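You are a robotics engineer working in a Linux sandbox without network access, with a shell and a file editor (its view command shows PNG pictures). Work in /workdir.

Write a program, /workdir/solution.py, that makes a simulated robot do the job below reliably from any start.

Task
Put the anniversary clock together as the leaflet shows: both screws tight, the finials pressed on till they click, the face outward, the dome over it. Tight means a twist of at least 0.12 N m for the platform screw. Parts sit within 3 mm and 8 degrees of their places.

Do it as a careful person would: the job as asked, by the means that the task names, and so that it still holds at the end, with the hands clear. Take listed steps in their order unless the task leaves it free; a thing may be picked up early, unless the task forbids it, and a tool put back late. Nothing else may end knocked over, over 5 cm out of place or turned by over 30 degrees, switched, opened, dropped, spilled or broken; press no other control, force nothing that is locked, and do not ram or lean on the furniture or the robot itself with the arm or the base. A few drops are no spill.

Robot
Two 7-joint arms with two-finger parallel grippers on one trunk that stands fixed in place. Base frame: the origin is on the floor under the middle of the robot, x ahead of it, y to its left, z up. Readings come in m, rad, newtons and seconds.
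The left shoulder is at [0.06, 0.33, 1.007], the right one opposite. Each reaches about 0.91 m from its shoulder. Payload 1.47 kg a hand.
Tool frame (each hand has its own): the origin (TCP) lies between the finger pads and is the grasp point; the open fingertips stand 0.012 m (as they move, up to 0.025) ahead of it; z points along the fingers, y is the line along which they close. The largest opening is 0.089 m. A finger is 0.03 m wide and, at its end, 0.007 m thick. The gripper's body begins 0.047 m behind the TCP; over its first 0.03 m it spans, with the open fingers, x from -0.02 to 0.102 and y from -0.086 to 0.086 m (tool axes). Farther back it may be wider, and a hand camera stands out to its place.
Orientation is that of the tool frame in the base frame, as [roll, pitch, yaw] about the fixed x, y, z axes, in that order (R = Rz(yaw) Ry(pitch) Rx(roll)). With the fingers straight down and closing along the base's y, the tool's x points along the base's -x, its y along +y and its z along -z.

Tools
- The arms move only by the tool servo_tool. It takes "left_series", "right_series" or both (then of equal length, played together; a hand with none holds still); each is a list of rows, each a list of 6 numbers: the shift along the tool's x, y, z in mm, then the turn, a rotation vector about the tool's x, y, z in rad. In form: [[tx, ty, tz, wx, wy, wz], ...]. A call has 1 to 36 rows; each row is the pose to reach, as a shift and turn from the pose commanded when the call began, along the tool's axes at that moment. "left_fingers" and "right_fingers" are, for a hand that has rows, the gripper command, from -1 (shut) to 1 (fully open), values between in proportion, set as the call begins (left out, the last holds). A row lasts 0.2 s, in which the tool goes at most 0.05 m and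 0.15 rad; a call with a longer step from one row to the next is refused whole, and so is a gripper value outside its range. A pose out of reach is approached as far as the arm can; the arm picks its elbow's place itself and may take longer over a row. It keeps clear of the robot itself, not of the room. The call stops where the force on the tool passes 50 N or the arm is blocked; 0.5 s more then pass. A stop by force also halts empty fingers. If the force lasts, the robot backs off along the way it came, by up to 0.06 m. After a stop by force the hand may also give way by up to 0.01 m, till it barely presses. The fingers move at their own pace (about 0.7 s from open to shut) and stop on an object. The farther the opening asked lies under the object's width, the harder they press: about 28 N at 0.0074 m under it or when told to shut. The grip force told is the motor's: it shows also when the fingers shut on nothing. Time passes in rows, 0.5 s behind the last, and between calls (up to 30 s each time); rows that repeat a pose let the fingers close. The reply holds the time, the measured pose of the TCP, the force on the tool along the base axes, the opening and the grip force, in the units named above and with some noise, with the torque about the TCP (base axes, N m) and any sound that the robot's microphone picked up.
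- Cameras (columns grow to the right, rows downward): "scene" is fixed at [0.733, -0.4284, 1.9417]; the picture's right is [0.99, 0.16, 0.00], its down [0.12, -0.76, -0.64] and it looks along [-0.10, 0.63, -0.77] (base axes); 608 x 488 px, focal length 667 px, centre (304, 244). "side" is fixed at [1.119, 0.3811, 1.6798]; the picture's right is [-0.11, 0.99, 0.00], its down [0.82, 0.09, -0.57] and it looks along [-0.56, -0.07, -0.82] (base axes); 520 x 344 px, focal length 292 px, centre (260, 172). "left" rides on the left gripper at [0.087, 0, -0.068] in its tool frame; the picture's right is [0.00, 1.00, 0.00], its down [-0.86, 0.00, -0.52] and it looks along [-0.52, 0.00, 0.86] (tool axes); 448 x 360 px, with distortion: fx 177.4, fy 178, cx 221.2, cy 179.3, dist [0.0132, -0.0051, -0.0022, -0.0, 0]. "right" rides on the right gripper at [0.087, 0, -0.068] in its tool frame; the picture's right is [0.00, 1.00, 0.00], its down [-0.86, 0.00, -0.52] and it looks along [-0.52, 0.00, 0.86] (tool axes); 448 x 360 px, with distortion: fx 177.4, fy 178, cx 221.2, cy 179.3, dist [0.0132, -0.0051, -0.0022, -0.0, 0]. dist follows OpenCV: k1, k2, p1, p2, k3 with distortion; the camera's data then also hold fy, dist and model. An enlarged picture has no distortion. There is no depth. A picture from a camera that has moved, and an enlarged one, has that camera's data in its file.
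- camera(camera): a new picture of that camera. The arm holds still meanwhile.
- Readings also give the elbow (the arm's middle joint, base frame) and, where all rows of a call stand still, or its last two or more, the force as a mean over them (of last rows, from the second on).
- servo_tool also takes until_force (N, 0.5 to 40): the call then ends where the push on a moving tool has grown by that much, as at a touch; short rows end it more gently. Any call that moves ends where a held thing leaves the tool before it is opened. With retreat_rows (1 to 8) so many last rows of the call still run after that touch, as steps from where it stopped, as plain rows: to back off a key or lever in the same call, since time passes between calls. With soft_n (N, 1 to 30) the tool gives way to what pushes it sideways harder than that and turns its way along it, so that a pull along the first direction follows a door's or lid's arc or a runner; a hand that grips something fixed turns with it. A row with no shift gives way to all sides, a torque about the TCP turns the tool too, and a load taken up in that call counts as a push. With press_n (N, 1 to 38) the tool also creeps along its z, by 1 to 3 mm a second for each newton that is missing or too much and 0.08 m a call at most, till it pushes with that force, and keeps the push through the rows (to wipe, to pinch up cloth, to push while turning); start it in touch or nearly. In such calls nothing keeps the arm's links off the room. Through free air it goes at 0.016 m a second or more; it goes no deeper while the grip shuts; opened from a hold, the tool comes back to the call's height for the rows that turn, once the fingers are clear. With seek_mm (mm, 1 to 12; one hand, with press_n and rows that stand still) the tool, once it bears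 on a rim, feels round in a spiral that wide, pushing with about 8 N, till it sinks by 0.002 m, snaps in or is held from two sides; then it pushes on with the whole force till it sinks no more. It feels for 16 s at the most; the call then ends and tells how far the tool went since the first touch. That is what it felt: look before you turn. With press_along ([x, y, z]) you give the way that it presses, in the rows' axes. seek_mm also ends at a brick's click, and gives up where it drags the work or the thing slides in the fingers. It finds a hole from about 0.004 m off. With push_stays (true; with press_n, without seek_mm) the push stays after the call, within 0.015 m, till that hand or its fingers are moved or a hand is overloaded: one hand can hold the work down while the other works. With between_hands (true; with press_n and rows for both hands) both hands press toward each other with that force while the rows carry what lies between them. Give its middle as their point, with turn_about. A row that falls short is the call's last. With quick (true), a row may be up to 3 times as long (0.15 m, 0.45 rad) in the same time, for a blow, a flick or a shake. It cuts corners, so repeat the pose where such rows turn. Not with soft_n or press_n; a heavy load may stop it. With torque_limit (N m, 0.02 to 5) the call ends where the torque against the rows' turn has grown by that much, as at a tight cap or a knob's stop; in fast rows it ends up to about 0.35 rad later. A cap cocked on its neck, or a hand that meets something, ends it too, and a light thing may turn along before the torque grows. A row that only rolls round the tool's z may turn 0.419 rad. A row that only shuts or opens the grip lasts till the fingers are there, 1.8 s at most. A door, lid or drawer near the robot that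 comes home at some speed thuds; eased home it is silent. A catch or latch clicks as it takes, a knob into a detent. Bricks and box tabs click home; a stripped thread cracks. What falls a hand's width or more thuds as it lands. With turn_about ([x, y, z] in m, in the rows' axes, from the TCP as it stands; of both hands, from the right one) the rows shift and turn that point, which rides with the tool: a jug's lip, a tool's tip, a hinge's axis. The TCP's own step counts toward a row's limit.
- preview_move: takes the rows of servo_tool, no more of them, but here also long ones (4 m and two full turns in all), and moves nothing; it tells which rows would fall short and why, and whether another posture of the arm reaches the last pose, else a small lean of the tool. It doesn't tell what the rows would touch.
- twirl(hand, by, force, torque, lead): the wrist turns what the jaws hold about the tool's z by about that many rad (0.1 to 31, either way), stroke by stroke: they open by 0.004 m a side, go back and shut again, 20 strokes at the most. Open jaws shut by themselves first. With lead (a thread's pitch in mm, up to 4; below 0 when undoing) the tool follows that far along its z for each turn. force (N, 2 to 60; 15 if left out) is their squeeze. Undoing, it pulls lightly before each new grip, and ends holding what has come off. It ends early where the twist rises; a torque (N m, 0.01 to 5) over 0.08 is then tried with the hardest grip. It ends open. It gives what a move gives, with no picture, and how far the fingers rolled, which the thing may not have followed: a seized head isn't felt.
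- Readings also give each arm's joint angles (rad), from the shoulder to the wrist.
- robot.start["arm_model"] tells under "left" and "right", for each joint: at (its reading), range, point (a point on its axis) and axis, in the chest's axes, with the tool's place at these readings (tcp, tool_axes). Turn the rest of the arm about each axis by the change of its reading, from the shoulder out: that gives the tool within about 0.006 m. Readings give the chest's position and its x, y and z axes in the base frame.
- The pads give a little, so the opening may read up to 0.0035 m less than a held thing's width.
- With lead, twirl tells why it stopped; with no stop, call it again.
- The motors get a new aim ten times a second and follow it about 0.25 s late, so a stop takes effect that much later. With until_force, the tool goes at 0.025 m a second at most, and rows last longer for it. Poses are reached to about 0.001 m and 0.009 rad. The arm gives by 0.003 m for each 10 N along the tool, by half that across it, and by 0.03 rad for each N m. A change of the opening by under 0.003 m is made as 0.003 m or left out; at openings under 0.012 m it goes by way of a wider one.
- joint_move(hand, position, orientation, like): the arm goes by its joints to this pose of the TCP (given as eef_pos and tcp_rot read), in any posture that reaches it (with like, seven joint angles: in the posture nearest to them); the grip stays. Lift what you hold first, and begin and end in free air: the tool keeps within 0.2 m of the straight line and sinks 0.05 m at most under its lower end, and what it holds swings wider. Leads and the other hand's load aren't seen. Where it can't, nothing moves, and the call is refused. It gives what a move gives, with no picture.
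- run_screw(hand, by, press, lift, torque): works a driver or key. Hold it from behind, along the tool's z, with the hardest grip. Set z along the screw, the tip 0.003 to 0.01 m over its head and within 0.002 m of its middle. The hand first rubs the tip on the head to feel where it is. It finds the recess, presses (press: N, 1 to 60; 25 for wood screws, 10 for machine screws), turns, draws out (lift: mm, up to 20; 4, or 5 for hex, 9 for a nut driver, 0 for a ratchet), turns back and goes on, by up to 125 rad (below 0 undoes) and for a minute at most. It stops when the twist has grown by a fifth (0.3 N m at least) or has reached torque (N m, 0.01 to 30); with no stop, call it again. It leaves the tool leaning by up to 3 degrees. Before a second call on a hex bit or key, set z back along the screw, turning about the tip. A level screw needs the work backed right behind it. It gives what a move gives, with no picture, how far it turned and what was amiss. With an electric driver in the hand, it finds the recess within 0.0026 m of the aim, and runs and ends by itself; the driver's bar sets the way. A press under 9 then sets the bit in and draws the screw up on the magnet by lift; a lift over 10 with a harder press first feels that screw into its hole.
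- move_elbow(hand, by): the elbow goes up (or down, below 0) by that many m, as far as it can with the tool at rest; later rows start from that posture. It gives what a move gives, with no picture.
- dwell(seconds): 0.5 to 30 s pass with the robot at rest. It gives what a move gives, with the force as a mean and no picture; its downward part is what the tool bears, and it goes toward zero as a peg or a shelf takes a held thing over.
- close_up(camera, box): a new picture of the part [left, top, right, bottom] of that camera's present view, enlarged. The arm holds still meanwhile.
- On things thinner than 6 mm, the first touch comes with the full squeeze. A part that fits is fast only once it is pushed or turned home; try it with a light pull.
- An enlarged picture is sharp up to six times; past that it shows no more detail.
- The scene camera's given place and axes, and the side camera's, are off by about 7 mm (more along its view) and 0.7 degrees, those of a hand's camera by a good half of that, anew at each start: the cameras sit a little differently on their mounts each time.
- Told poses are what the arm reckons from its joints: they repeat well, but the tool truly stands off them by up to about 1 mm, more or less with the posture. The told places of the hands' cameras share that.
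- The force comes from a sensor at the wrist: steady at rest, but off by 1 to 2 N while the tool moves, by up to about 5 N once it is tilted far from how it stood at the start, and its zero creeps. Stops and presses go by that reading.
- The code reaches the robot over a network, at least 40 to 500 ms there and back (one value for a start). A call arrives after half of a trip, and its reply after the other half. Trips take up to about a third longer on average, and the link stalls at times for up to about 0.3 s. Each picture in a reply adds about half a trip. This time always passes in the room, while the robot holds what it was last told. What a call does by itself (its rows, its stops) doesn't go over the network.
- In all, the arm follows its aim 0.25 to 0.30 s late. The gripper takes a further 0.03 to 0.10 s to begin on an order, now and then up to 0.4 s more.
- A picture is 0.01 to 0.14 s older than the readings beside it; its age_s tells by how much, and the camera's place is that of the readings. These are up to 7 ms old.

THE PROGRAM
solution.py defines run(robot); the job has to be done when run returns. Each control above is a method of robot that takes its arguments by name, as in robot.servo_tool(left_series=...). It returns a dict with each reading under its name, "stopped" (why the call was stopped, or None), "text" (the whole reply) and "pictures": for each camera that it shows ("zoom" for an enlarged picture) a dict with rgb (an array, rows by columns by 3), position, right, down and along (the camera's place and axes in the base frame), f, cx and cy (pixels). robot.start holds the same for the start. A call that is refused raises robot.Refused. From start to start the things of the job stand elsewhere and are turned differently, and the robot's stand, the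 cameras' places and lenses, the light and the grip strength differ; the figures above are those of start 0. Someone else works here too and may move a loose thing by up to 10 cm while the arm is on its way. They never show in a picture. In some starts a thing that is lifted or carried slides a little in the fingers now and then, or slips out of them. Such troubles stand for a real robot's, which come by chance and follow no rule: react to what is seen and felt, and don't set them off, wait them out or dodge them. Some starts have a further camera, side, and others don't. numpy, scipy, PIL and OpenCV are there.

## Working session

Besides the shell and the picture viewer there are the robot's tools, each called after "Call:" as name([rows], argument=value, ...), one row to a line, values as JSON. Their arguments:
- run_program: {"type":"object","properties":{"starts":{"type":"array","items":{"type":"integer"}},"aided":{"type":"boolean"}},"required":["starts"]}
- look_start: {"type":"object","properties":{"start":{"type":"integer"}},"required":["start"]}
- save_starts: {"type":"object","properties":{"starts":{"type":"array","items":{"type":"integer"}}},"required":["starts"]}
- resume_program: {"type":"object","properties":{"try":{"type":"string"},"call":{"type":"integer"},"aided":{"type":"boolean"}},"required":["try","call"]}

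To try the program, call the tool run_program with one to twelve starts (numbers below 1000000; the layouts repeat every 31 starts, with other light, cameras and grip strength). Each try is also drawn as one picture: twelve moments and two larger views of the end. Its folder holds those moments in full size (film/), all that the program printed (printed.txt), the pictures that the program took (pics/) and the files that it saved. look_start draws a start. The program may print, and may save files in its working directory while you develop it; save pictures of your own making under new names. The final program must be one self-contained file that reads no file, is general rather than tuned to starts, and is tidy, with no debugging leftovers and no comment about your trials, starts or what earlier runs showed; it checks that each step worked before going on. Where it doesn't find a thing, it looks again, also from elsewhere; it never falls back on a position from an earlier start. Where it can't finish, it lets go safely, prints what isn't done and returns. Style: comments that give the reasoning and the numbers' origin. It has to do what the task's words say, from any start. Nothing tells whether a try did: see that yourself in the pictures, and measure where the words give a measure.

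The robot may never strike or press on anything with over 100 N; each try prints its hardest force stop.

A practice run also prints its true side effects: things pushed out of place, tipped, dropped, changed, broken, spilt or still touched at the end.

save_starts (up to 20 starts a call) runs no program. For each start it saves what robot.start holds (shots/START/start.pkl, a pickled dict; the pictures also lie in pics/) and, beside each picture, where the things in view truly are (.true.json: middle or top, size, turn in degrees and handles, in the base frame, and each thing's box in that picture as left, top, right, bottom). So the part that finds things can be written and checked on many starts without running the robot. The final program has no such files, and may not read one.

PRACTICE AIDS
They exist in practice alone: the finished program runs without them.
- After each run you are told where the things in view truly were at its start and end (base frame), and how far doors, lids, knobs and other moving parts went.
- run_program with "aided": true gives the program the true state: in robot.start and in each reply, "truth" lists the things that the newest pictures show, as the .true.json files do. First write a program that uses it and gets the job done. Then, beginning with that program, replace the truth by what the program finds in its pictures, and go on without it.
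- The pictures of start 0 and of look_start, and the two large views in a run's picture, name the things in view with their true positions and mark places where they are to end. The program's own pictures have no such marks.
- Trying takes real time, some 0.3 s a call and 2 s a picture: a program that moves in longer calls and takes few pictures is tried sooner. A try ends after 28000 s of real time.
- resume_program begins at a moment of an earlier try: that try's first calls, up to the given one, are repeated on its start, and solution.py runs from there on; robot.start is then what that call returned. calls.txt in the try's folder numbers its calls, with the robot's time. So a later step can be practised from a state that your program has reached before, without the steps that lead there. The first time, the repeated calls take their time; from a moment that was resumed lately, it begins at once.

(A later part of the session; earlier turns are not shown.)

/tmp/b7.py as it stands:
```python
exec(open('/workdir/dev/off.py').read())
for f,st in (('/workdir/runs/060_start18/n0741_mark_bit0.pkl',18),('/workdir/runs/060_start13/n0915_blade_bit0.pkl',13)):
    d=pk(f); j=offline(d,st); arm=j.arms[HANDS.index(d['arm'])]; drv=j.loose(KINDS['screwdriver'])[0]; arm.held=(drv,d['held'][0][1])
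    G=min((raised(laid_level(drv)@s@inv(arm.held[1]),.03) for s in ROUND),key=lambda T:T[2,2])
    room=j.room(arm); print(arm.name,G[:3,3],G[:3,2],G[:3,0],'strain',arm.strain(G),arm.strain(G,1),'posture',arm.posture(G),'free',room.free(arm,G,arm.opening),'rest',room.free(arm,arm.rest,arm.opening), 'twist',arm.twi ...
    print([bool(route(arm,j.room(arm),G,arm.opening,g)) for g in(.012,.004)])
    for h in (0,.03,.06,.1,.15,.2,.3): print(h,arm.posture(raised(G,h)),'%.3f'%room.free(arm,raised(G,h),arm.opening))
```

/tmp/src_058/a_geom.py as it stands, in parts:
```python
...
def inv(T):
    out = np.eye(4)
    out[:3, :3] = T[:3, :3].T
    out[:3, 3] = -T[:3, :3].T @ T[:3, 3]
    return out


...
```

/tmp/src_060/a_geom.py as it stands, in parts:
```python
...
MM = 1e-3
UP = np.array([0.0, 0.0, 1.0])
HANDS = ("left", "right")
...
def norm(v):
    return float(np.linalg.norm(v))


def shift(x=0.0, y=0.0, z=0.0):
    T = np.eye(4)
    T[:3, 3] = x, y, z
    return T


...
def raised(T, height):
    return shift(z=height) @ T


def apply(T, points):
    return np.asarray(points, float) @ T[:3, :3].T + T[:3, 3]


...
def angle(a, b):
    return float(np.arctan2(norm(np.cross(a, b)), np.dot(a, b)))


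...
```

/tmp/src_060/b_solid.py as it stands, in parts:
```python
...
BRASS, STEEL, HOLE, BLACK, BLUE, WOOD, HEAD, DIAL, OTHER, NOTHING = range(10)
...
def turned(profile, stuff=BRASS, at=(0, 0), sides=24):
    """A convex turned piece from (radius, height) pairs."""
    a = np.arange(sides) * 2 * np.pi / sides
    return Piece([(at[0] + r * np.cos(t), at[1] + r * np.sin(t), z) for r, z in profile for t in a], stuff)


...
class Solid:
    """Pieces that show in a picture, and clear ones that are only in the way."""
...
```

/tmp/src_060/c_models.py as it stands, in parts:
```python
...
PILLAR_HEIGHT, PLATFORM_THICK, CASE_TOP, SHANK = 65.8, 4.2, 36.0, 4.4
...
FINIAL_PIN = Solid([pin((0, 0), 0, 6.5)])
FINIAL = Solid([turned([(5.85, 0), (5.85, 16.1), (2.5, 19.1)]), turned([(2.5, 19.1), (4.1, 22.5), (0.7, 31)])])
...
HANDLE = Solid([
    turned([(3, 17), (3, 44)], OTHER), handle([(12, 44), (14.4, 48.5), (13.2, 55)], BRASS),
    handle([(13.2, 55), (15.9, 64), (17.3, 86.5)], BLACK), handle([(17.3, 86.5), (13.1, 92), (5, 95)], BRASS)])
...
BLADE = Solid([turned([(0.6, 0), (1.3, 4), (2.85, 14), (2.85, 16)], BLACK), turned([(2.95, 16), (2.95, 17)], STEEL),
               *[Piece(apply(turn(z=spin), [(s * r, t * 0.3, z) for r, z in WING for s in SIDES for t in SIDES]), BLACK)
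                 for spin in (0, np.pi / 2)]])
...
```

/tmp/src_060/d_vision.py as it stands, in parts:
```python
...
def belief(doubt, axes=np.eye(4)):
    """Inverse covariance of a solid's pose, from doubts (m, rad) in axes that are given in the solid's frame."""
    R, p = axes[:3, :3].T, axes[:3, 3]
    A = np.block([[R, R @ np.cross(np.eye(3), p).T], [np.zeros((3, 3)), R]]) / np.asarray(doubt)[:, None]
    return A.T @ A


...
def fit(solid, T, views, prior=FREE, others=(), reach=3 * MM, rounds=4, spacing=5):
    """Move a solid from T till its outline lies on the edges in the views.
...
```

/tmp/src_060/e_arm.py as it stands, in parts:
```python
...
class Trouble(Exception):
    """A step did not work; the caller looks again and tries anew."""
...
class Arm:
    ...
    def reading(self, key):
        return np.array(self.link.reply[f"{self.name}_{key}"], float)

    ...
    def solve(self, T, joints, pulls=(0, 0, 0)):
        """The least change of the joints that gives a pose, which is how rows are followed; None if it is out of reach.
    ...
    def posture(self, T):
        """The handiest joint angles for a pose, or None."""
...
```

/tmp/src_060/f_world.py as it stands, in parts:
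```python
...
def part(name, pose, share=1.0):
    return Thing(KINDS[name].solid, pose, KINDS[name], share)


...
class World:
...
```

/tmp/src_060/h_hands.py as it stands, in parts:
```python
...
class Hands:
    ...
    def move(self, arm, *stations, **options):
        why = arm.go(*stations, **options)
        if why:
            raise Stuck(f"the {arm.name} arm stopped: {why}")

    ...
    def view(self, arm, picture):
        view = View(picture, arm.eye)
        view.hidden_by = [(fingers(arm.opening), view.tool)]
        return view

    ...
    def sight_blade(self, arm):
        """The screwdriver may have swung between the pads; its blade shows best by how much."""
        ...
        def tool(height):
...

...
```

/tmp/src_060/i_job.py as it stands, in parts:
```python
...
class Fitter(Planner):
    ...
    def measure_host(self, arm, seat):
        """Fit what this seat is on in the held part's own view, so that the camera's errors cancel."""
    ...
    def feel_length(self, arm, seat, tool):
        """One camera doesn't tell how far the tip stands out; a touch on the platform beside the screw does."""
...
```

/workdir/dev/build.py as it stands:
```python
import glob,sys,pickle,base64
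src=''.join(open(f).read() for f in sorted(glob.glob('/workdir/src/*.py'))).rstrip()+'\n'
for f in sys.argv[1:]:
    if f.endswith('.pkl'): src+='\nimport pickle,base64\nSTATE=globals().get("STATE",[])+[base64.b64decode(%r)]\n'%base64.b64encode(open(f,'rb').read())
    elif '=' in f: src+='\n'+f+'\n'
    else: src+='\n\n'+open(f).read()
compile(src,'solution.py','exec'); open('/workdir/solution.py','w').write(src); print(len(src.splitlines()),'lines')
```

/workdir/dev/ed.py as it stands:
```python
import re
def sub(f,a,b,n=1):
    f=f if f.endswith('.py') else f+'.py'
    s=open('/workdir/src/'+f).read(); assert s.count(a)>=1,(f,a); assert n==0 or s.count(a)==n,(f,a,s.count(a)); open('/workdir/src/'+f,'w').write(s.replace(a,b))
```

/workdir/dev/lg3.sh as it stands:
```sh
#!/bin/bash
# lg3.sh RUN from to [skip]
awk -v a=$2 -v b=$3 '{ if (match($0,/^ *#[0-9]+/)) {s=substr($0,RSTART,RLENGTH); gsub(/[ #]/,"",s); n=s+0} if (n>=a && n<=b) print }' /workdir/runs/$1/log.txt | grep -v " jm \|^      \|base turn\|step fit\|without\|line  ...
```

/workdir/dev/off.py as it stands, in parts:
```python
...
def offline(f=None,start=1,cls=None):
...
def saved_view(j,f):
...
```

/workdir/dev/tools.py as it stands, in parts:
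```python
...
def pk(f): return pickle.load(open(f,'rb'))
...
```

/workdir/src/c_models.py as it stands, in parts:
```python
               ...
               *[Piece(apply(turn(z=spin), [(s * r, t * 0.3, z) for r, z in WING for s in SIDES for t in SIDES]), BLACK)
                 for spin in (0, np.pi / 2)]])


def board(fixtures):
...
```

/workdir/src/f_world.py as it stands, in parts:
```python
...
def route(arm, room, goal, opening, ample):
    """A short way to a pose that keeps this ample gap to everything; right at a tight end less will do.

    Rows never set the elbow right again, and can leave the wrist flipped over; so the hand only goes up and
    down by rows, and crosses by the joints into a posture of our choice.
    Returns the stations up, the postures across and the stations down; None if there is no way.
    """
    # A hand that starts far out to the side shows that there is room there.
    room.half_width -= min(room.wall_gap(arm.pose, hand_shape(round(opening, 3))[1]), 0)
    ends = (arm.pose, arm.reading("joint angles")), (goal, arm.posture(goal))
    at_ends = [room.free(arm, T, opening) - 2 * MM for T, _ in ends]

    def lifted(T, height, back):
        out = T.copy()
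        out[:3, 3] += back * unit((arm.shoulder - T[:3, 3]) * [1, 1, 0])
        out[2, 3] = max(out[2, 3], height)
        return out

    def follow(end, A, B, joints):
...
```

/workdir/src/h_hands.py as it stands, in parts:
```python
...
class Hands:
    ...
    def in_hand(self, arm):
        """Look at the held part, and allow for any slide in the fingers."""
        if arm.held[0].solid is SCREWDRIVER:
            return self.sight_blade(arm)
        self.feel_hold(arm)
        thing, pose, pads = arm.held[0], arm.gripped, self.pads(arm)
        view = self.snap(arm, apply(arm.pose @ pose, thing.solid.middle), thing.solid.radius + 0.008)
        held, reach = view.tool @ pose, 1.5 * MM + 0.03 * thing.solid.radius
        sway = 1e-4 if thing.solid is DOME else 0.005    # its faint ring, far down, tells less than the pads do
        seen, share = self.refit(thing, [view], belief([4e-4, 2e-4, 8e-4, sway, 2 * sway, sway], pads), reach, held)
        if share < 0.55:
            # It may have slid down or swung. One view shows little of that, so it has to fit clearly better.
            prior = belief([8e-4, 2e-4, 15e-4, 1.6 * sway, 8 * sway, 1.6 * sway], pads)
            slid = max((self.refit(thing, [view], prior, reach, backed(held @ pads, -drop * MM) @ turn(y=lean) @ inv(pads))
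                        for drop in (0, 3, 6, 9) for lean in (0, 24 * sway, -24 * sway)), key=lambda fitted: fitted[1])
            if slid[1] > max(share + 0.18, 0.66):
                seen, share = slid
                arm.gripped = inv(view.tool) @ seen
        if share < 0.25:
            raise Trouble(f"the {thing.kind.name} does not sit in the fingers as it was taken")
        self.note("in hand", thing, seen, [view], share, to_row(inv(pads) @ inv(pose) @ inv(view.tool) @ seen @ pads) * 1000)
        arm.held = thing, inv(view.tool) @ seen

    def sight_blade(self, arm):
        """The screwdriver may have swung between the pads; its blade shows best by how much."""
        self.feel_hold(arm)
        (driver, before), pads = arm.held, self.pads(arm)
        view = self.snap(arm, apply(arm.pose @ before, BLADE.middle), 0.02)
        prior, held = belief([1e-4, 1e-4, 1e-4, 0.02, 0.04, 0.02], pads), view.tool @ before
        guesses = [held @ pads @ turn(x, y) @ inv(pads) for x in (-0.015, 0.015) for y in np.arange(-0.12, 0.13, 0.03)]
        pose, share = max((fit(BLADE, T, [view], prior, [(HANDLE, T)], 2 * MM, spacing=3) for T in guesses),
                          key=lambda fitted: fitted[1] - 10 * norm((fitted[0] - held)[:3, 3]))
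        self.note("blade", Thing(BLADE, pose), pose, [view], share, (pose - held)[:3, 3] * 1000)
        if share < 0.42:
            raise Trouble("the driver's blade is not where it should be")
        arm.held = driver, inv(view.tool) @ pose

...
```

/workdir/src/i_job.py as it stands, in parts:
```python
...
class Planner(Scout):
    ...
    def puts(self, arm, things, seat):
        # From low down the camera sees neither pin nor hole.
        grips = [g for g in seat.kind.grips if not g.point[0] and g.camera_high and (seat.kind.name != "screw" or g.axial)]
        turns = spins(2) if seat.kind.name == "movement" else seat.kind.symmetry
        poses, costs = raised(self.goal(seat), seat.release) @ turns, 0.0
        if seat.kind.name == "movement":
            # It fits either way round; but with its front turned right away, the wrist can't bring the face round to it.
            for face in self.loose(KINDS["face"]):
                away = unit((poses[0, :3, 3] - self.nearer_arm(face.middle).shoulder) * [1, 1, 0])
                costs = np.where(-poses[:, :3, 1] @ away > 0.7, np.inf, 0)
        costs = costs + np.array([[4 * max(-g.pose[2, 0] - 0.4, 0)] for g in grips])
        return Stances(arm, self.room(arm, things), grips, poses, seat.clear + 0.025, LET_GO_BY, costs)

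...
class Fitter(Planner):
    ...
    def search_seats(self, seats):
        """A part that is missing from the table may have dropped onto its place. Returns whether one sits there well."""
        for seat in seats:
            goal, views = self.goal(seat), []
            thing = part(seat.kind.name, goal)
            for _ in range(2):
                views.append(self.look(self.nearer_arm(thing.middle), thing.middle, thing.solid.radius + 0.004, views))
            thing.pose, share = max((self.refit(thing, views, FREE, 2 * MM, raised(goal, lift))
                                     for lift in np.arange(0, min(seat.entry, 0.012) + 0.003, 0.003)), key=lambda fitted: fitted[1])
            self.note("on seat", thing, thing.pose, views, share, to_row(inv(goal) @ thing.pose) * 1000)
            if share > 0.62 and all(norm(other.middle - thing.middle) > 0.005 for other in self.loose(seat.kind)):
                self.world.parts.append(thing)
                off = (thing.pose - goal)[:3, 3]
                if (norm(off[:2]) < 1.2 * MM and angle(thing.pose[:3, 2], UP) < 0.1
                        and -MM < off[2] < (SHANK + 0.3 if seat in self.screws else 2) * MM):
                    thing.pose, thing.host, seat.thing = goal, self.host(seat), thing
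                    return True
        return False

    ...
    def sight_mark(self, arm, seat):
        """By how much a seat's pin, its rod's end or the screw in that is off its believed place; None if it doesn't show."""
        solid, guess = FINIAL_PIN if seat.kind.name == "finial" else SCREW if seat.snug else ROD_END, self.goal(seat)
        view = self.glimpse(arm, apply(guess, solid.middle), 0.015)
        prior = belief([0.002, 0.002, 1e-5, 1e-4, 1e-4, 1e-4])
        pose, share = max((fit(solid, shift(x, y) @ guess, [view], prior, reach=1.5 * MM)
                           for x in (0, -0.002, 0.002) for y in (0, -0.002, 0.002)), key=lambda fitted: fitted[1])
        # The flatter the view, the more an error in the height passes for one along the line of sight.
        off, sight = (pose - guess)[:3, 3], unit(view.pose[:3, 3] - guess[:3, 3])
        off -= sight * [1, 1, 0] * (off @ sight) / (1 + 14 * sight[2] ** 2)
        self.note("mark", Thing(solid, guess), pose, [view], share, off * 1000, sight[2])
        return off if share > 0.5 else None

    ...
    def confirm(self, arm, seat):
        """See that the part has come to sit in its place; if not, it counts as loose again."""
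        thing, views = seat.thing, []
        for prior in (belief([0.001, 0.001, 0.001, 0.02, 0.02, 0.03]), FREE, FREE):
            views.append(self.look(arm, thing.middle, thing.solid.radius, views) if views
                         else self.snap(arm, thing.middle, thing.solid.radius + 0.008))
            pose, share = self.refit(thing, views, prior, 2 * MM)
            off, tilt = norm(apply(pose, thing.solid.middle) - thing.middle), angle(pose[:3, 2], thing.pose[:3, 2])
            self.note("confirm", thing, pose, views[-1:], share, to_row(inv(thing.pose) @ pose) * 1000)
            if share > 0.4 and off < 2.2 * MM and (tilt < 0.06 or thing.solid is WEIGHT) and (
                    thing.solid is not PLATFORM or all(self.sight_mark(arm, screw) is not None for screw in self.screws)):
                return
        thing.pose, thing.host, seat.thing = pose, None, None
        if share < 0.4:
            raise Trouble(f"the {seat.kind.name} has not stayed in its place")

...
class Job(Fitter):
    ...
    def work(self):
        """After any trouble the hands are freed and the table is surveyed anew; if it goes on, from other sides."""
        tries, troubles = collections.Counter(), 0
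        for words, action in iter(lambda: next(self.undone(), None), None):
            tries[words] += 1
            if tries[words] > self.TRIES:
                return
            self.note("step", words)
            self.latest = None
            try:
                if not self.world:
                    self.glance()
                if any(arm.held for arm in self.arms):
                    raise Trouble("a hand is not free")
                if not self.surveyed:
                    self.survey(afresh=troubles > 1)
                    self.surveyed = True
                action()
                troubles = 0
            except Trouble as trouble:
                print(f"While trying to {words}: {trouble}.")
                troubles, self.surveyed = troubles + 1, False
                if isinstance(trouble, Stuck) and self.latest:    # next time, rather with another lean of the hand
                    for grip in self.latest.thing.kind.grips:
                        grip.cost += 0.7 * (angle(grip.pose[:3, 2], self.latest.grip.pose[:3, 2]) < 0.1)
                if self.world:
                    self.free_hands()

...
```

```bash
cd /workdir; export OMP_NUM_THREADS=1 OPENBLAS_NUM_THREADS=1
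cat > /tmp/e2.py <<'E'
exec(open('/workdir/dev/ed.py').read())
sub('f_world','''    ends = (arm.pose, arm.reading("joint angles")), (goal, arm.posture(goal))
''','''    # Close to a joint's limit no posture may be found for the goal, though rows lead there from one a little higher.
    above = next((joints for lift in (0, 0.03, 0.06) for joints in [arm.posture(raised(goal, lift))] if joints is not None), None)
    ends = (arm.pose, arm.reading("joint angles")), (goal, None if above is None else arm.solve(goal, above, [0] * 4))
''')
sub('c_models','''                 for spin in (0, np.pi / 2)]])
''','''                 for spin in (0, np.pi / 2)]])
BLADE_AND_SHAFT = Solid([*BLADE.pieces, turned([(3.02, 17), (3.02, 27)], STEEL)])
''')
sub('h_hands','''        pose, share = max((fit(BLADE, T, [view], prior, [(HANDLE, T)], 2 * MM, spacing=3) for T in guesses),
                          key=lambda fitted: fitted[1] - 10 * norm((fitted[0] - held)[:3, 3]))
''','''        for solid in (BLADE, BLADE_AND_SHAFT):    # before the robot's own dark stand, only the steel has clear edges
            pose, share = max((fit(solid, T, [view], prior, [(HANDLE, T)], 2 * MM, spacing=3) for T in guesses),
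                              key=lambda fitted: fitted[1] - 10 * norm((fitted[0] - held)[:3, 3]))
            if share > 0.55:
                break
''')
sub('h_hands','''        if share < 0.42:
            raise Trouble("the driver's blade''','''        if share < 0.38:
            raise Trouble("the driver's blade''')
sub('i_job','''                           for x in (0, -0.002, 0.002) for y in (0, -0.002, 0.002)), key=lambda fitted: fitted[1])
''','''                           for x in (0, -0.002, 0.002) for y in (0, -0.002, 0.002)),
                          key=lambda fitted: fitted[1] - 40 * norm((fitted[0] - guess)[:3, 3]))    # a pin's top mimics its foot
''')
sub('i_job','''        self.sight_blade(arm)
        self.measure_host(arm, seat)
        self.feel_length(arm, seat, tool)
        for _ in range(10):    # one stroke will do, unless the fingers have left the screw a turn or two short
            for _ in range(2):
''','''        self.sight_blade(arm)
        self.measure_host(arm, seat)
        self.feel_length(arm, seat, tool)
        for strokes in range(10):    # one will do, unless the fingers have left the screw a turn or two short
            if strokes:    # the last one may have dragged the clock a little
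                self.move(arm, tool(0.012))
                self.measure_host(arm, seat)
            for _ in range(2):
''')
sub('i_job','''        costs = costs + np.array([[4 * max(-g.pose[2, 0] - 0.4, 0)] for g in grips])
''','''        # A flat view tells little of how far off the place is; a finial's small hole forgives that least.
        costs = costs + np.array([[4 * max(-g.pose[2, 0] - 0.4, 0) + 8 * (seat.kind.name == "finial") * max(-g.pose[2, 0] - 0.1, 0)]
                                  for g in grips])
''')
sub('i_job','''            off, tilt = norm(apply(pose, thing.solid.middle) - thing.middle), angle(pose[:3, 2], thing.pose[:3, 2])
''','''            off = norm(apply(pose, thing.solid.middle) - thing.middle - seat.catch * (not seat.snug) * UP)
            tilt = angle(pose[:3, 2], thing.pose[:3, 2])
''')
sub('i_job','''(SHANK + 0.3 if seat in self.screws else 2) * MM):''','''(SHANK + 0.3 if seat in self.screws else 2) * MM + seat.catch):''')
sub('i_job','''                if isinstance(trouble, Stuck) and self.latest:''','''                if (isinstance(trouble, Stuck) or troubles > 1) and self.latest:''')
E
python /tmp/e2.py; python /tmp/b7.py | grep "^\["
cat > /tmp/b8.py <<'E'
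exec(open('/workdir/dev/off.py').read())
import re
j=offline(None,1)
for f in sorted(glob.glob('/workdir/runs/060_start1[389]/n*_mark_bit0.pkl')+glob.glob('/workdir/runs/060_start36/n*_mark_bit0.pkl')):
    d=pk(f); eye=j.arms[HANDS.index(d['arm'])].eye; eye.offset=d['off']; view=saved_view(j,f)
    if not d['held'] or d['held'][0][0]!='finial': continue
    view.hidden_by+=[(FINIAL,view.tool@d['held'][0][1])]; guess=d['T0']; prior = belief([0.002, 0.002, 1e-5, 1e-4, 1e-4, 1e-4])
    fits=[fit(FINIAL_PIN, shift(x, y) @ guess, [view], prior, reach=1.5 * MM) for x in (0, -0.002, 0.002) for y in (0, -0.002, 0.002)]
    print(f[14:-14],sorted({(round(float(1000*norm((T-guess)[:3,3])),0),round(s,2)) for T,s in fits if s>.5}))
E
python /tmp/b8.py
cat > /tmp/b9.py <<'E'
exec(open('/workdir/dev/off.py').read())
import types
j=offline(None,1)
for f in sorted(glob.glob('/workdir/runs/060_start13/n*_blade_bit0.pkl')):
    d=pk(f); arm=j.arms[HANDS.index(d['arm'])]; arm.eye.offset=d['off']; view=saved_view(j,f); before=d['held'][0][1]
    j.world=World(.74); arm.held=(part('screwdriver',np.eye(4)),before); j.feel_hold=lambda a:0; j.pads=lambda a:inv(before); j.snap=lambda *a:view; j.note=lambda *a:print(f[-20:-15],round(a[4],2),a[5],(a[2]-d['T'])[:3,3]*1000)
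    try: j.sight_blade(arm)
    except Trouble as e: print(e)
E
python /tmp/b9.py
```

```text
[True, True]
[True, True]
060_start18/n0941 [(0.0, 0.76), (1.0, 0.79), (1.0, 0.83), (2.0, 0.59)]
060_start18/n0985 [(0.0, 0.74), (2.0, 0.63), (4.0, 0.78)]
060_start18/n1226 [(0.0, 0.78), (0.0, 0.81), (2.0, 0.56), (4.0, 0.55), (4.0, 0.57)]
060_start18/n1300 [(0.0, 0.65), (0.0, 0.69), (2.0, 0.54), (3.0, 0.58), (4.0, 0.55), (4.0, 0.65)]
060_start19/n0906 [(1.0, 0.79), (3.0, 0.59), (4.0, 0.59), (4.0, 0.66)]
060_start19/n0918 [(2.0, 0.55), (2.0, 0.66), (3.0, 0.52), (3.0, 0.76)]
060_start19/n0931 [(2.0, 0.52), (2.0, 0.73), (3.0, 0.52), (3.0, 0.68)]
060_start19/n1296 [(0.0, 0.85), (3.0, 0.56), (3.0, 0.63), (3.0, 0.67), (4.0, 0.54), (4.0, 0.59), (4.0, 0.68)]
060_start36/n1254 [(0.0, 0.72), (0.0, 0.8)]
060_start36/n1317 [(0.0, 0.85), (0.0, 0.89), (4.0, 0.65)]
n0905 0.57 [ 2.69  0.   -0.66] [-2.18 -0.29 -0.76]
n0912 0.81 [-3.28 -0.66  0.87] [2.19 0.41 0.76]
n0915 0.45 [-0.21 -0.04  0.04] [0.12 0.01 0.04]
n1038 0.48 [ 0.11  0.05 -0.07] [-0.09  0.07 -0.02]
n1047 0.56 [-1.71 -0.14  0.19] [0.61 0.3  0.19]
n1050 0.4 [-0.04  0.13 -0.  ] [-0.55  2.54 -0.02]
n1180 0.58 [ 0.22  0.3  -0.09] [-0.12  0.05 -0.04]
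n1189 0.48 [-2.67 -0.45  0.42] [ 1.33 -0.03  0.39]
n1316 0.53 [ 1.13 -0.63 -0.22] [-0.7   0.14 -0.23]
```

```bash
cd /workdir; python dev/build.py dev/dbg.py KEEP=1 MAXT=12; rm -rf /tmp/src_061; cp -r src /tmp/src_061; rm -rf runs/04* runs/03* runs/02* runs/01* runs/00* 2>/dev/null; du -sh runs
```

```text
3149 lines
13G	runs
```

Call:
run_program(starts=[13,50,49,31,32,33,37,41])

```text
start 13: the program ran to its end; ended at 1708 s after 1378 calls; force stops 0; side effects: none; picture: runs/061_start13/film.png
truly, at the start (base frame, m): clock base middle [0.414, 0.444, 0.788], turned -156.0 degrees; pendulum middle [0.384, 0.628, 0.779], turned 60.0 degrees; pendulum weight middle [0.304, 0.533, 0.756], turned 74.0 degrees; pendulum weight middle [0.148, 0.634, 0.756], turned 116.0 degrees; pendulum weight middle [0.256, 0.617, 0.756], turned -25.0 degrees; pendulum weight middle [0.176, 0.683, 0.756], turned 171.0 degrees; pillar middle [0.198, 0.725, 0.781], turned -45.0 degrees; pillar middle [0.241, 0.683, 0.781], turned -45.0 degrees; platform middle [0.4, 0.728, 0.754], turned -48.0 degrees; clock movement middle [0.74, 0.167, 0.769], turned -45.0 degrees; clock face middle [0.389, 0.683, 0.776], turned -45.0 degrees; clear dome middle [0.748, 0.345, 0.845], turned -18.0 degrees; finial middle [0.872, 0.309, 0.746], turned -120.0 degrees; finial middle [0.692, 0.195, 0.754], turned 26.0 degrees; pendulum board middle [0.276, 0.676, 0.751], turned -45.0 degrees; stubby screwdriver middle [0.601, 0.233, 0.764], turned -45.0 degrees
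truly, at the end (base frame, m): clock base middle [0.413, 0.446, 0.788], turned -155.0 degrees; pendulum middle [0.413, 0.447, 0.797], turned 25.0 degrees; pendulum weight middle [0.392, 0.454, 0.784], turned 78.0 degrees; pendulum weight middle [0.434, 0.44, 0.784], turned -28.0 degrees; pendulum weight middle [0.405, 0.426, 0.784], turned -142.0 degrees; pendulum weight middle [0.421, 0.468, 0.784], turned -130.0 degrees; pillar middle [0.451, 0.464, 0.798], turned -107.0 degrees; pillar middle [0.374, 0.429, 0.798], turned -100.0 degrees; platform middle [0.413, 0.446, 0.837], turned 25.0 degrees; clock movement middle [0.415, 0.443, 0.857], turned 25.0 degrees; clock face middle [0.419, 0.434, 0.867], turned 25.0 degrees; clear dome middle [0.413, 0.447, 0.854], turned 11.0 degrees; finial middle [0.397, 0.441, 0.889], turned -125.0 degrees
While trying to fit the weight (3 to go): the weight slipped out of the left hand.
While trying to fit the screw (1 to go): the screw slipped out of the left hand.
While trying to fit the finial (1 to go): the finial slipped out of the left hand.
The clock is put together.
calls 1378 t 1708 real 2675

start 50: the program ran to its end; ended at 2217 s after 1872 calls; force stops 0; side effects: none; picture: runs/061_start50/film.png
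truly, at the start (base frame, m): clock base middle [0.672, 0.095, 0.788], turned -2.0 degrees; pendulum middle [0.676, 0.231, 0.771], turned -175.0 degrees; pendulum weight middle [0.558, 0.431, 0.756], turned 51.0 degrees; pendulum weight middle [0.577, 0.285, 0.756], turned 118.0 degrees; pendulum weight middle [0.596, 0.518, 0.756], turned -137.0 degrees; pendulum weight middle [0.736, 0.535, 0.748], turned 113.0 degrees; pillar middle [0.66, 0.48, 0.781], turned -90.0 degrees; pillar middle [0.66, 0.42, 0.781], turned -90.0 degrees; platform middle [0.802, 0.404, 0.758], turned -23.0 degrees; clock movement middle [0.868, -0.228, 0.761], turned -145.0 degrees; clock face middle [0.765, 0.315, 0.776], turned -90.0 degrees; clear dome middle [0.725, -0.185, 0.845], turned -90.0 degrees; platform screw middle [0.594, -0.353, 0.752], turned -33.0 degrees; platform screw middle [0.565, -0.378, 0.744], turned 144.0 degrees; finial middle [0.756, -0.288, 0.754], turned -169.0 degrees; finial middle [0.628, -0.238, 0.754], turned 75.0 degrees
truly, at the end (base frame, m): clock base middle [0.668, 0.094, 0.788], turned -3.0 degrees; pendulum middle [0.668, 0.094, 0.797], turned 177.0 degrees; pendulum weight middle [0.683, 0.077, 0.784], turned -50.0 degrees; pendulum weight middle [0.652, 0.079, 0.784], turned 28.0 degrees; pendulum weight middle [0.684, 0.109, 0.784], turned 35.0 degrees; pendulum weight middle [0.653, 0.111, 0.784], turned 75.0 degrees; pillar middle [0.71, 0.092, 0.798], turned -115.0 degrees; pillar middle [0.626, 0.096, 0.798], turned -122.0 degrees; platform middle [0.668, 0.094, 0.837], turned -2.0 degrees; clock movement middle [0.735, -0.052, 0.766], turned 97.0 degrees; clock face middle [0.765, 0.315, 0.776], turned -90.0 degrees; clear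 dome middle [0.684, -0.449, 0.837], turned -144.0 degrees; platform screw middle [0.71, 0.092, 0.836], turned -46.0 degrees; finial middle [0.755, -0.287, 0.754], turned 104.0 degrees; finial middle [0.627, -0.238, 0.754], turned 163.0 degrees
While trying to fit the weight (4 to go): the weight slipped out of the left hand.
While trying to fit the movement (1 to go): the movement slipped out of the right hand.
While trying to fit the movement (1 to go): the fingers met something on their way to the movement.
While trying to fit the movement (1 to go): the fingers met something on their way to the movement.
While trying to fit the movement (1 to go): the fingers met something on their way to the movement.
While trying to fit the movement (1 to go): the fingers met something on their way to the movement.
While trying to fit the movement (1 to go): the fingers met something on their way to the movement.
While trying to fit the movement (1 to go): the fingers met something on their way to the movement.
While trying to fit the movement (1 to go): the fingers met something on their way to the movement.
While trying to fit the movement (1 to go): the fingers met something on their way to the movement.
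Not done: fit the movement (1 to go); fit the finial (2 to go); fit the face (1 to go); fit the dome (1 to go).
calls 1872 t 2216 real 3110

start 49: the program ran to its end; ended at 1216 s after 874 calls; force stops 0; side effects: none; picture: runs/061_start49/film.png
truly, at the start (base frame, m): clock base middle [0.425, 0.481, 0.788], turned -109.0 degrees; pendulum middle [0.356, 0.61, 0.771], turned 33.0 degrees; pendulum weight middle [0.092, 0.744, 0.756], turned 157.0 degrees; pendulum weight middle [0.133, 0.644, 0.756], turned -40.0 degrees; pendulum weight middle [0.388, 0.728, 0.756], turned 111.0 degrees; pendulum weight middle [0.261, 0.604, 0.756], turned 79.0 degrees; pillar middle [0.146, 0.762, 0.781], turned -43.0 degrees; pillar middle [0.19, 0.721, 0.781], turned -43.0 degrees; platform middle [0.286, 0.856, 0.753], turned 5.0 degrees; clock movement middle [0.72, 0.27, 0.769], turned -10.0 degrees; clock face middle [0.338, 0.726, 0.776], turned -43.0 degrees; clear dome middle [0.792, 0.387, 0.843], turned -132.0 degrees; platform screw middle [0.647, 0.125, 0.744], turned 130.0 degrees; finial middle [0.66, 0.206, 0.754], turned 131.0 degrees; finial middle [0.649, 0.245, 0.754], turned 118.0 degrees; pendulum board middle [0.225, 0.715, 0.751], turned -43.0 degrees
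truly, at the end (base frame, m): clock base middle [0.425, 0.481, 0.788], turned -110.0 degrees; pendulum middle [0.425, 0.48, 0.797], turned -21.0 degrees; pendulum weight middle [0.404, 0.471, 0.784], turned 54.0 degrees; pendulum weight middle [0.445, 0.49, 0.784], turned -143.0 degrees; pendulum weight middle [0.434, 0.46, 0.784], turned -98.0 degrees; pillar middle [0.438, 0.52, 0.798], turned -112.0 degrees; pillar middle [0.411, 0.441, 0.798], turned -107.0 degrees; platform middle [0.425, 0.48, 0.837], turned 70.0 degrees; clock movement middle [0.421, 0.481, 0.857], turned -109.0 degrees; clock face middle [0.412, 0.484, 0.867], turned -109.0 degrees; clear dome middle [0.426, 0.48, 0.854], turned 164.0 degrees; platform screw middle [0.411, 0.441, 0.836], turned 109.0 degrees; platform screw middle [0.439, 0.52, 0.836], turned 142.0 degrees; finial middle [0.432, 0.495, 0.889], turned 159.0 degrees; finial middle [0.421, 0.463, 0.889], turned 135.0 degrees
The clock is put together.
calls 874 t 1216 real 2151

start 31: the program ran to its end; ended at 1931 s after 1321 calls; force stops 0; side effects: none; picture: runs/061_start31/film.png
truly, at the start (base frame, m): clock base middle [0.452, 0.395, 0.788], turned -159.0 degrees; pendulum middle [0.405, 0.609, 0.779], turned -142.0 degrees; pendulum weight middle [0.136, 0.75, 0.748], turned -90.0 degrees; pendulum weight middle [0.159, 0.628, 0.756], turned 125.0 degrees; pendulum weight middle [0.317, 0.529, 0.756], turned 62.0 degrees; pendulum weight middle [0.244, 0.596, 0.756], turned 95.0 degrees; pillar middle [0.205, 0.719, 0.781], turned -42.0 degrees; pillar middle [0.25, 0.679, 0.781], turned -42.0 degrees; platform middle [0.398, 0.774, 0.752], turned -13.0 degrees; clock movement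 middle [0.753, 0.24, 0.769], turned 140.0 degrees; clock face middle [0.398, 0.688, 0.776], turned -42.0 degrees; clear dome middle [0.877, 0.322, 0.843], turned 105.0 degrees; platform screw middle [0.802, 0.119, 0.744], turned 11.0 degrees; platform screw middle [0.556, 0.29, 0.752], turned 103.0 degrees; finial middle [0.759, 0.169, 0.754], turned -30.0 degrees; finial middle [0.714, 0.206, 0.754], turned 15.0 degrees
truly, at the end (base frame, m): clock base middle [0.451, 0.392, 0.788], turned -159.0 degrees; pendulum middle [0.451, 0.392, 0.797], turned -159.0 degrees; pendulum weight middle [0.431, 0.402, 0.784], turned 165.0 degrees; pendulum weight middle [0.461, 0.413, 0.784], turned 170.0 degrees; pendulum weight middle [0.472, 0.383, 0.784], turned -44.0 degrees; pendulum weight middle [0.442, 0.372, 0.784], turned 32.0 degrees; pillar middle [0.49, 0.407, 0.798], turned -102.0 degrees; pillar middle [0.412, 0.377, 0.798], turned -104.0 degrees; platform middle [0.451, 0.393, 0.837], turned 21.0 degrees; clock movement middle [0.45, 0.396, 0.857], turned -159.0 degrees; clock face middle [0.446, 0.405, 0.867], turned -159.0 degrees; clear dome middle [0.451, 0.391, 0.854], turned 161.0 degrees; platform screw middle [0.49, 0.407, 0.836], turned -139.0 degrees; platform screw middle [0.411, 0.377, 0.836], turned 32.0 degrees; finial middle [0.436, 0.385, 0.889], turned -136.0 degrees; finial middle [0.468, 0.397, 0.889], turned -98.0 degrees
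While trying to fit the face (1 to go): the face has not stayed in its place.
The clock is put together.
calls 1321 t 1931 real 3301

start 32: the program ran to its end; ended at 1574 s after 1256 calls; force stops 0; side effects: none; picture: runs/061_start32/film.png
truly, at the start (base frame, m): clock base middle [0.605, 0.03, 0.788], turned 75.0 degrees; pendulum middle [0.699, 0.225, 0.771], turned -103.0 degrees; pendulum weight middle [0.554, 0.402, 0.756], turned 38.0 degrees; pendulum weight middle [0.556, 0.458, 0.756], turned -72.0 degrees; pendulum weight middle [0.644, 0.371, 0.756], turned -66.0 degrees; pendulum weight middle [0.685, 0.451, 0.756], turned -96.0 degrees; pillar middle [0.66, 0.48, 0.781], turned -90.0 degrees; pillar middle [0.66, 0.42, 0.781], turned -90.0 degrees; platform middle [0.751, 0.485, 0.762], turned -68.0 degrees; clock movement middle [0.659, -0.34, 0.769], turned 31.0 degrees; clock face middle [0.765, 0.315, 0.776], turned -90.0 degrees; clear dome middle [0.721, -0.163, 0.845], turned -113.0 degrees; platform screw middle [0.58, -0.229, 0.752], turned 109.0 degrees; platform screw middle [0.539, -0.291, 0.744], turned 162.0 degrees; finial middle [0.8, -0.317, 0.754], turned -62.0 degrees; finial middle [0.868, -0.169, 0.746], turned 114.0 degrees
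truly, at the end (base frame, m): clock base middle [0.597, 0.017, 0.788], turned 78.0 degrees; pendulum middle [0.597, 0.017, 0.797], turned -104.0 degrees; pendulum weight middle [0.578, 0.005, 0.784], turned -49.0 degrees; pendulum weight middle [0.586, 0.036, 0.784], turned -102.0 degrees; pendulum weight middle [0.608, -0.002, 0.784], turned -121.0 degrees; pendulum weight middle [0.616, 0.028, 0.784], turned -116.0 degrees; pillar middle [0.66, 0.48, 0.781], turned -90.0 degrees; pillar middle [0.837, 0.037, 0.747], turned 177.0 degrees; platform middle [0.751, 0.485, 0.762], turned -68.0 degrees; clock movement middle [0.659, -0.34, 0.769], turned 31.0 degrees; clock face middle [0.765, 0.315, 0.776], turned -90.0 degrees; clear dome middle [0.721, -0.163, 0.845], turned -113.0 degrees; platform screw middle [0.58, -0.229, 0.752], turned 109.0 degrees; platform screw middle [0.539, -0.291, 0.744], turned 162.0 degrees; finial middle [0.8, -0.317, 0.754], turned -62.0 degrees; finial middle [0.868, -0.169, 0.746], turned 114.0 degrees
While trying to fit the pillar (2 to go): the pillar slipped out of the left hand.
While trying to fit the pillar (2 to go): the left arm stopped: stopped in row 3 (left hand): the arm was blocked; the commanded pose is now the measured one.
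While trying to fit the pillar (2 to go): the fingers met something on their way to the pillar.
While trying to fit the pillar (2 to go): the fingers met something on their way to the pillar.
While trying to fit the pillar (2 to go): the left arm stopped: stopped in row 4 (left hand): the arm was blocked (hand on something outside); the commanded pose is now the measured one.
While trying to fit the pillar (2 to go): the left arm stopped: stopped in row 3 (left hand): the arm was blocked (hand on something outside); the commanded pose is now the measured one.
While trying to fit the pillar (2 to go): the fingers closed to 58.0 mm on the pillar.
While trying to fit the pillar (2 to go): the fingers met something on their way to the pillar.
While trying to fit the pillar (2 to go): the fingers closed to 58.0 mm on the pillar.
Not done: fit the pillar (2 to go); fit the platform (1 to go); fit the screw (2 to go); tighten the screws; fit the movement (1 to go); fit the finial (2 to go); fit the face (1 to go); fit the dome (1 to go).
calls 1256 t 1574 real 1737

start 33: the program ran to its end; ended at 1663 s after 1334 calls; force stops 0; side effects: none; picture: runs/061_start33/film.png
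truly, at the start (base frame, m): clock base middle [0.605, 0.125, 0.788], turned -167.0 degrees; pendulum middle [0.798, 0.242, 0.771], turned 49.0 degrees; pendulum weight middle [0.608, 0.401, 0.756], turned 30.0 degrees; pendulum weight middle [0.548, 0.302, 0.756], turned 14.0 degrees; pendulum weight middle [0.672, 0.522, 0.756], turned -28.0 degrees; pendulum weight middle [0.56, 0.435, 0.756], turned -85.0 degrees; pillar middle [0.681, 0.485, 0.781], turned -104.0 degrees; pillar middle [0.667, 0.426, 0.781], turned -104.0 degrees; platform middle [0.768, 0.385, 0.764], turned -160.0 degrees; clock movement middle [0.646, -0.249, 0.769], turned -172.0 degrees; clock face middle [0.744, 0.299, 0.776], turned -104.0 degrees; clear dome middle [0.786, -0.239, 0.845], turned -4.0 degrees; platform screw middle [0.688, -0.11, 0.752], turned 61.0 degrees; platform screw middle [0.579, -0.091, 0.744], turned 170.0 degrees; finial middle [0.664, -0.326, 0.754], turned 1.0 degrees; finial middle [0.596, -0.222, 0.754], turned 2.0 degrees
truly, at the end (base frame, m): clock base middle [0.605, 0.123, 0.788], turned -167.0 degrees; pendulum middle [0.605, 0.123, 0.797], turned 12.0 degrees; pendulum weight middle [0.593, 0.104, 0.784], turned 123.0 degrees; pendulum weight middle [0.624, 0.11, 0.784], turned -65.0 degrees; pendulum weight middle [0.586, 0.135, 0.784], turned -90.0 degrees; pendulum weight middle [0.617, 0.141, 0.784], turned 122.0 degrees; pillar middle [0.564, 0.113, 0.798], turned -112.0 degrees; pillar middle [0.646, 0.133, 0.798], turned -110.0 degrees; platform middle [0.605, 0.123, 0.837], turned -167.0 degrees; clock movement middle [0.604, 0.126, 0.857], turned -168.0 degrees; clock face middle [0.603, 0.136, 0.867], turned -168.0 degrees;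 clear dome middle [0.606, 0.123, 0.854], turned 25.0 degrees; platform screw middle [0.564, 0.113, 0.836], turned 73.0 degrees; platform screw middle [0.646, 0.133, 0.836], turned -100.0 degrees; finial middle [0.589, 0.118, 0.889], turned -163.0 degrees; finial middle [0.622, 0.125, 0.889], turned 109.0 degrees
While trying to fit the screw (2 to go): the fingers closed to 3.8 mm on the screw.
The clock is put together.
calls 1334 t 1663 real 2969

start 37: the program ran to its end; ended at 2476 s after 2529 calls; force stops 0; side effects: none; picture: runs/061_start37/film.png
truly, at the start (base frame, m): clock base middle [0.684, 0.076, 0.788], turned 23.0 degrees; pendulum middle [0.767, 0.231, 0.771], turned 121.0 degrees; pendulum weight middle [0.621, 0.262, 0.756], turned -170.0 degrees; pendulum weight middle [0.54, 0.244, 0.748], turned -131.0 degrees; pendulum weight middle [0.595, 0.463, 0.756], turned -9.0 degrees; pendulum weight middle [0.763, 0.497, 0.756], turned -59.0 degrees; pillar middle [0.66, 0.48, 0.781], turned -90.0 degrees; pillar middle [0.66, 0.42, 0.781], turned -90.0 degrees; platform middle [0.703, 0.458, 0.754], turned 94.0 degrees; clock movement middle [0.832, -0.286, 0.766], turned -160.0 degrees; clock face middle [0.765, 0.315, 0.776], turned -90.0 degrees; clear dome middle [0.725, -0.185, 0.845], turned -90.0 degrees; finial middle [0.681, -0.268, 0.754], turned -24.0 degrees; finial middle [0.827, -0.185, 0.746], turned -68.0 degrees; stubby screwdriver middle [0.59, -0.16, 0.764], turned -90.0 degrees; clock board middle [0.68, -0.22, 0.75], turned -90.0 degrees
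truly, at the end (base frame, m): clock base middle [0.684, 0.075, 0.788], turned 22.0 degrees; pendulum middle [0.684, 0.076, 0.797], turned 112.0 degrees; pendulum weight middle [0.663, 0.085, 0.784], turned 127.0 degrees; pendulum weight middle [0.675, 0.055, 0.784], turned -116.0 degrees; pendulum weight middle [0.705, 0.067, 0.784], turned -59.0 degrees; pillar middle [0.645, 0.059, 0.798], turned -135.0 degrees; pillar middle [0.722, 0.091, 0.798], turned -132.0 degrees; platform middle [0.684, 0.075, 0.837], turned 22.0 degrees; clock movement middle [0.682, 0.079, 0.857], turned -158.0 degrees; clock face middle [0.678, 0.087, 0.867], turned -158.0 degrees; clear dome middle [1.008, -0.5, 0.802], turned 101.0 degrees; finial middle [0.669, 0.067, 0.889], turned -141.0 degrees; finial middle [0.7, 0.08, 0.889], turned 135.0 degrees
While trying to fit the finial (2 to go): the finial's place is not where it was.
While trying to fit the finial (1 to go): no hand can take the finial as it lay.
While trying to fit the dome (1 to go): the dome slipped out of the right hand.
While trying to fit the dome (1 to go): the base, the dome or the leaflet is nowhere to be seen.
While trying to fit the dome (1 to go): the base, the dome or the leaflet is nowhere to be seen.
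While trying to fit the dome (1 to go): the base, the dome or the leaflet is nowhere to be seen.
While trying to fit the dome (1 to go): the base, the dome or the leaflet is nowhere to be seen.
While trying to fit the dome (1 to go): the base, the dome or the leaflet is nowhere to be seen.
While trying to fit the dome (1 to go): the base, the dome or the leaflet is nowhere to be seen.
While trying to fit the dome (1 to go): the base, the dome or the leaflet is nowhere to be seen.
While trying to fit the dome (1 to go): the base, the dome or the leaflet is nowhere to be seen.
Not done: fit the dome (1 to go).
calls 2529 t 2476 real 4062

start 41: the program ran to its end; ended at 1891 s after 1357 calls; force stops 0; side effects: none; picture: runs/061_start41/film.png
truly, at the start (base frame, m): clock base middle [0.597, 0.064, 0.788], turned -109.0 degrees; pendulum middle [0.699, 0.258, 0.779], turned 80.0 degrees; pendulum weight middle [0.569, 0.24, 0.748], turned -85.0 degrees; pendulum weight middle [0.558, 0.389, 0.756], turned 5.0 degrees; pendulum weight middle [0.575, 0.295, 0.756], turned -134.0 degrees; pendulum weight middle [0.688, 0.495, 0.756], turned -180.0 degrees; pillar middle [0.66, 0.48, 0.781], turned -90.0 degrees; pillar middle [0.66, 0.42, 0.781], turned -90.0 degrees; platform middle [0.691, 0.341, 0.758], turned 151.0 degrees; clock movement middle [0.858, -0.238, 0.761], turned 114.0 degrees; clock face middle [0.765, 0.315, 0.776], turned -90.0 degrees; clear dome middle [0.722, -0.182, 0.845], turned -91.0 degrees; finial middle [0.775, -0.273, 0.754], turned 172.0 degrees; finial middle [0.689, -0.297, 0.754], turned 3.0 degrees; stubby screwdriver middle [0.587, -0.154, 0.764], turned -91.0 degrees; clock board middle [0.676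, -0.216, 0.75], turned -91.0 degrees
truly, at the end (base frame, m): clock base middle [0.596, 0.064, 0.788], turned -110.0 degrees; pendulum middle [0.596, 0.064, 0.797], turned 70.0 degrees; pendulum weight middle [0.576, 0.054, 0.784], turned -178.0 degrees; pendulum weight middle [0.606, 0.043, 0.784], turned -22.0 degrees; pendulum weight middle [0.617, 0.073, 0.784], turned -149.0 degrees; pillar middle [0.611, 0.104, 0.798], turned -125.0 degrees; pillar middle [0.582, 0.024, 0.798], turned -129.0 degrees; platform middle [0.596, 0.064, 0.837], turned 70.0 degrees; clock movement middle [0.593, 0.065, 0.857], turned -109.0 degrees; clock face middle [0.585, 0.068, 0.867], turned -109.0 degrees; clear dome middle [0.598, 0.064, 0.854], turned -62.0 degrees; platform screw middle [0.582, 0.025, 0.836], turned -103.0 degrees; finial middle [0.593, 0.047, 0.889], turned -123.0 degrees; finial middle [0.604, 0.08, 0.889], turned -159.0 degrees
While trying to fit the finial (2 to go): the finial has not stayed in its place.
While trying to fit the finial (1 to go): no hand can take the finial as it lay.
The clock is put together.
calls 1357 t 1891 real 3124
```

```bash
cd /workdir; N=$(grep -B3 "TROUBLE the movement slipped" runs/061_start50/log.txt | grep -o "^ *#[0-9]*" | head -1 | tr -d ' #'); W=170 dev/lg3.sh 061_start50 $((N-12)) $((N+400)) "stroke" | head -44
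```

```text
#903 examine movement [ 867.9 -228.5 761.4] tilt 0.0 0.8882
#903 plan movement left 0.0278 right 1.1353 direct [ -18.38 0. 33.35 0. 2356.19 0. ]
#908 last look movement [ 867.8 -228.6 761.4] tilt 0.0 0.8186 0.8387
#911 grip movement 0.022 0.0221 [-0.32 0.07 0.07 -0.04 1.47 -0.29]
TROUBLE the movement slipped out of the right hand 'bring', 'insert', 'travel', 'cross_over', 'swing_to', 'use']
#995 survey table 0.7398 
#1012 host base [667.7 94.1 787.6] tilt 0.0 0.8442 [ 0.14 0.2 0.01 -0.03 0.03 -0. ]
#1014 mark bit [625.1 96. 835.2] tilt 0.0 0.7857 [-0.58 -0.16 -0. ] 0.652
#1016 mark bit [709.3 92. 835.2] tilt 0.0 0.8263 [-0.4 -0.21 0. ] 0.9368
#1016 plan movement left 0.0279 right 1.9042 direct [ 13. 0. 37.48 -0. -2617.99 -0. ]
#1025 examine movement [729.7 -48. 765.9] tilt 90.2 0.7248
#1025 plan movement left 0.0279 right 2.8073 direct [ 18.38 0. 33.35 -0. -2356.19 -0. ]
#1029 last look movement [729.8 -48. 766.1] tilt 90.1 0.6306 0.6194
TROUBLE the fingers met something on their way to the movement 'bring', 'take', 'pick', 'grasp']
#1116 survey table 0.7398 
#1133 host base [667.6 94.1 787.6] tilt 0.0 0.8311 [ 0.33 0.17 -0.01 -0. 0.02 -0. ]
#1135 mark bit [624.6 96. 835.2] tilt 0.0 0.7374 [-0.94 -0.17 0. ] 0.6527
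#1137 mark bit [709. 92. 835.2] tilt 0.0 0.8494 [-0.5 -0.15 0. ] 0.9368
#1137 plan movement left 0.0279 right 1.8295 direct [ 13. 0. 37.48 -0. -2617.99 -0. ]
#1146 examine movement [731. -48.8 766. ] tilt 90.1 0.7423
#1146 plan movement left 0.0279 right 2.5997 direct [ 13. 0. 37.48 -0. -2617.99 -0. ]
#1151 last look movement [731. -48.9 766.1] tilt 89.7 0.618 0.7986
TROUBLE the fingers met something on their way to the movement 'bring', 'take', 'pick', 'grasp']
#1233 survey table 0.7398 
#1250 host base [667.7 94.2 787.5] tilt 0.1 0.8299 [ 0.81 0.27 -0.03 -0.01 0. -0. ]
#1252 mark bit [624.8 96.1 835.1] tilt 0.1 0.7653 [-0.84 -0.03 0. ] 0.6553
#1254 mark bit [709.1 92.2 835.1] tilt 0.1 0.8563 [-0.49 -0.05 0. ] 0.9396
#1254 plan movement left 0.0279 left 2.1935 direct [ -30.52 -0. 27.96 -2720.7 0. -1570.8 ]
#1262 examine movement [731.9 -49.7 766.2] tilt 89.8 0.7125
#1262 plan movement left 0.0279 left 2.5696 direct [ -30.52 -0. 27.96 -2720.7 0. -1570.8 ]
#1267 last look movement [731.9 -49.8 766.3] tilt 89.9 0.6996 0.753
TROUBLE the fingers met something on their way to the movement 'bring', 'take', 'pick', 'grasp']
```

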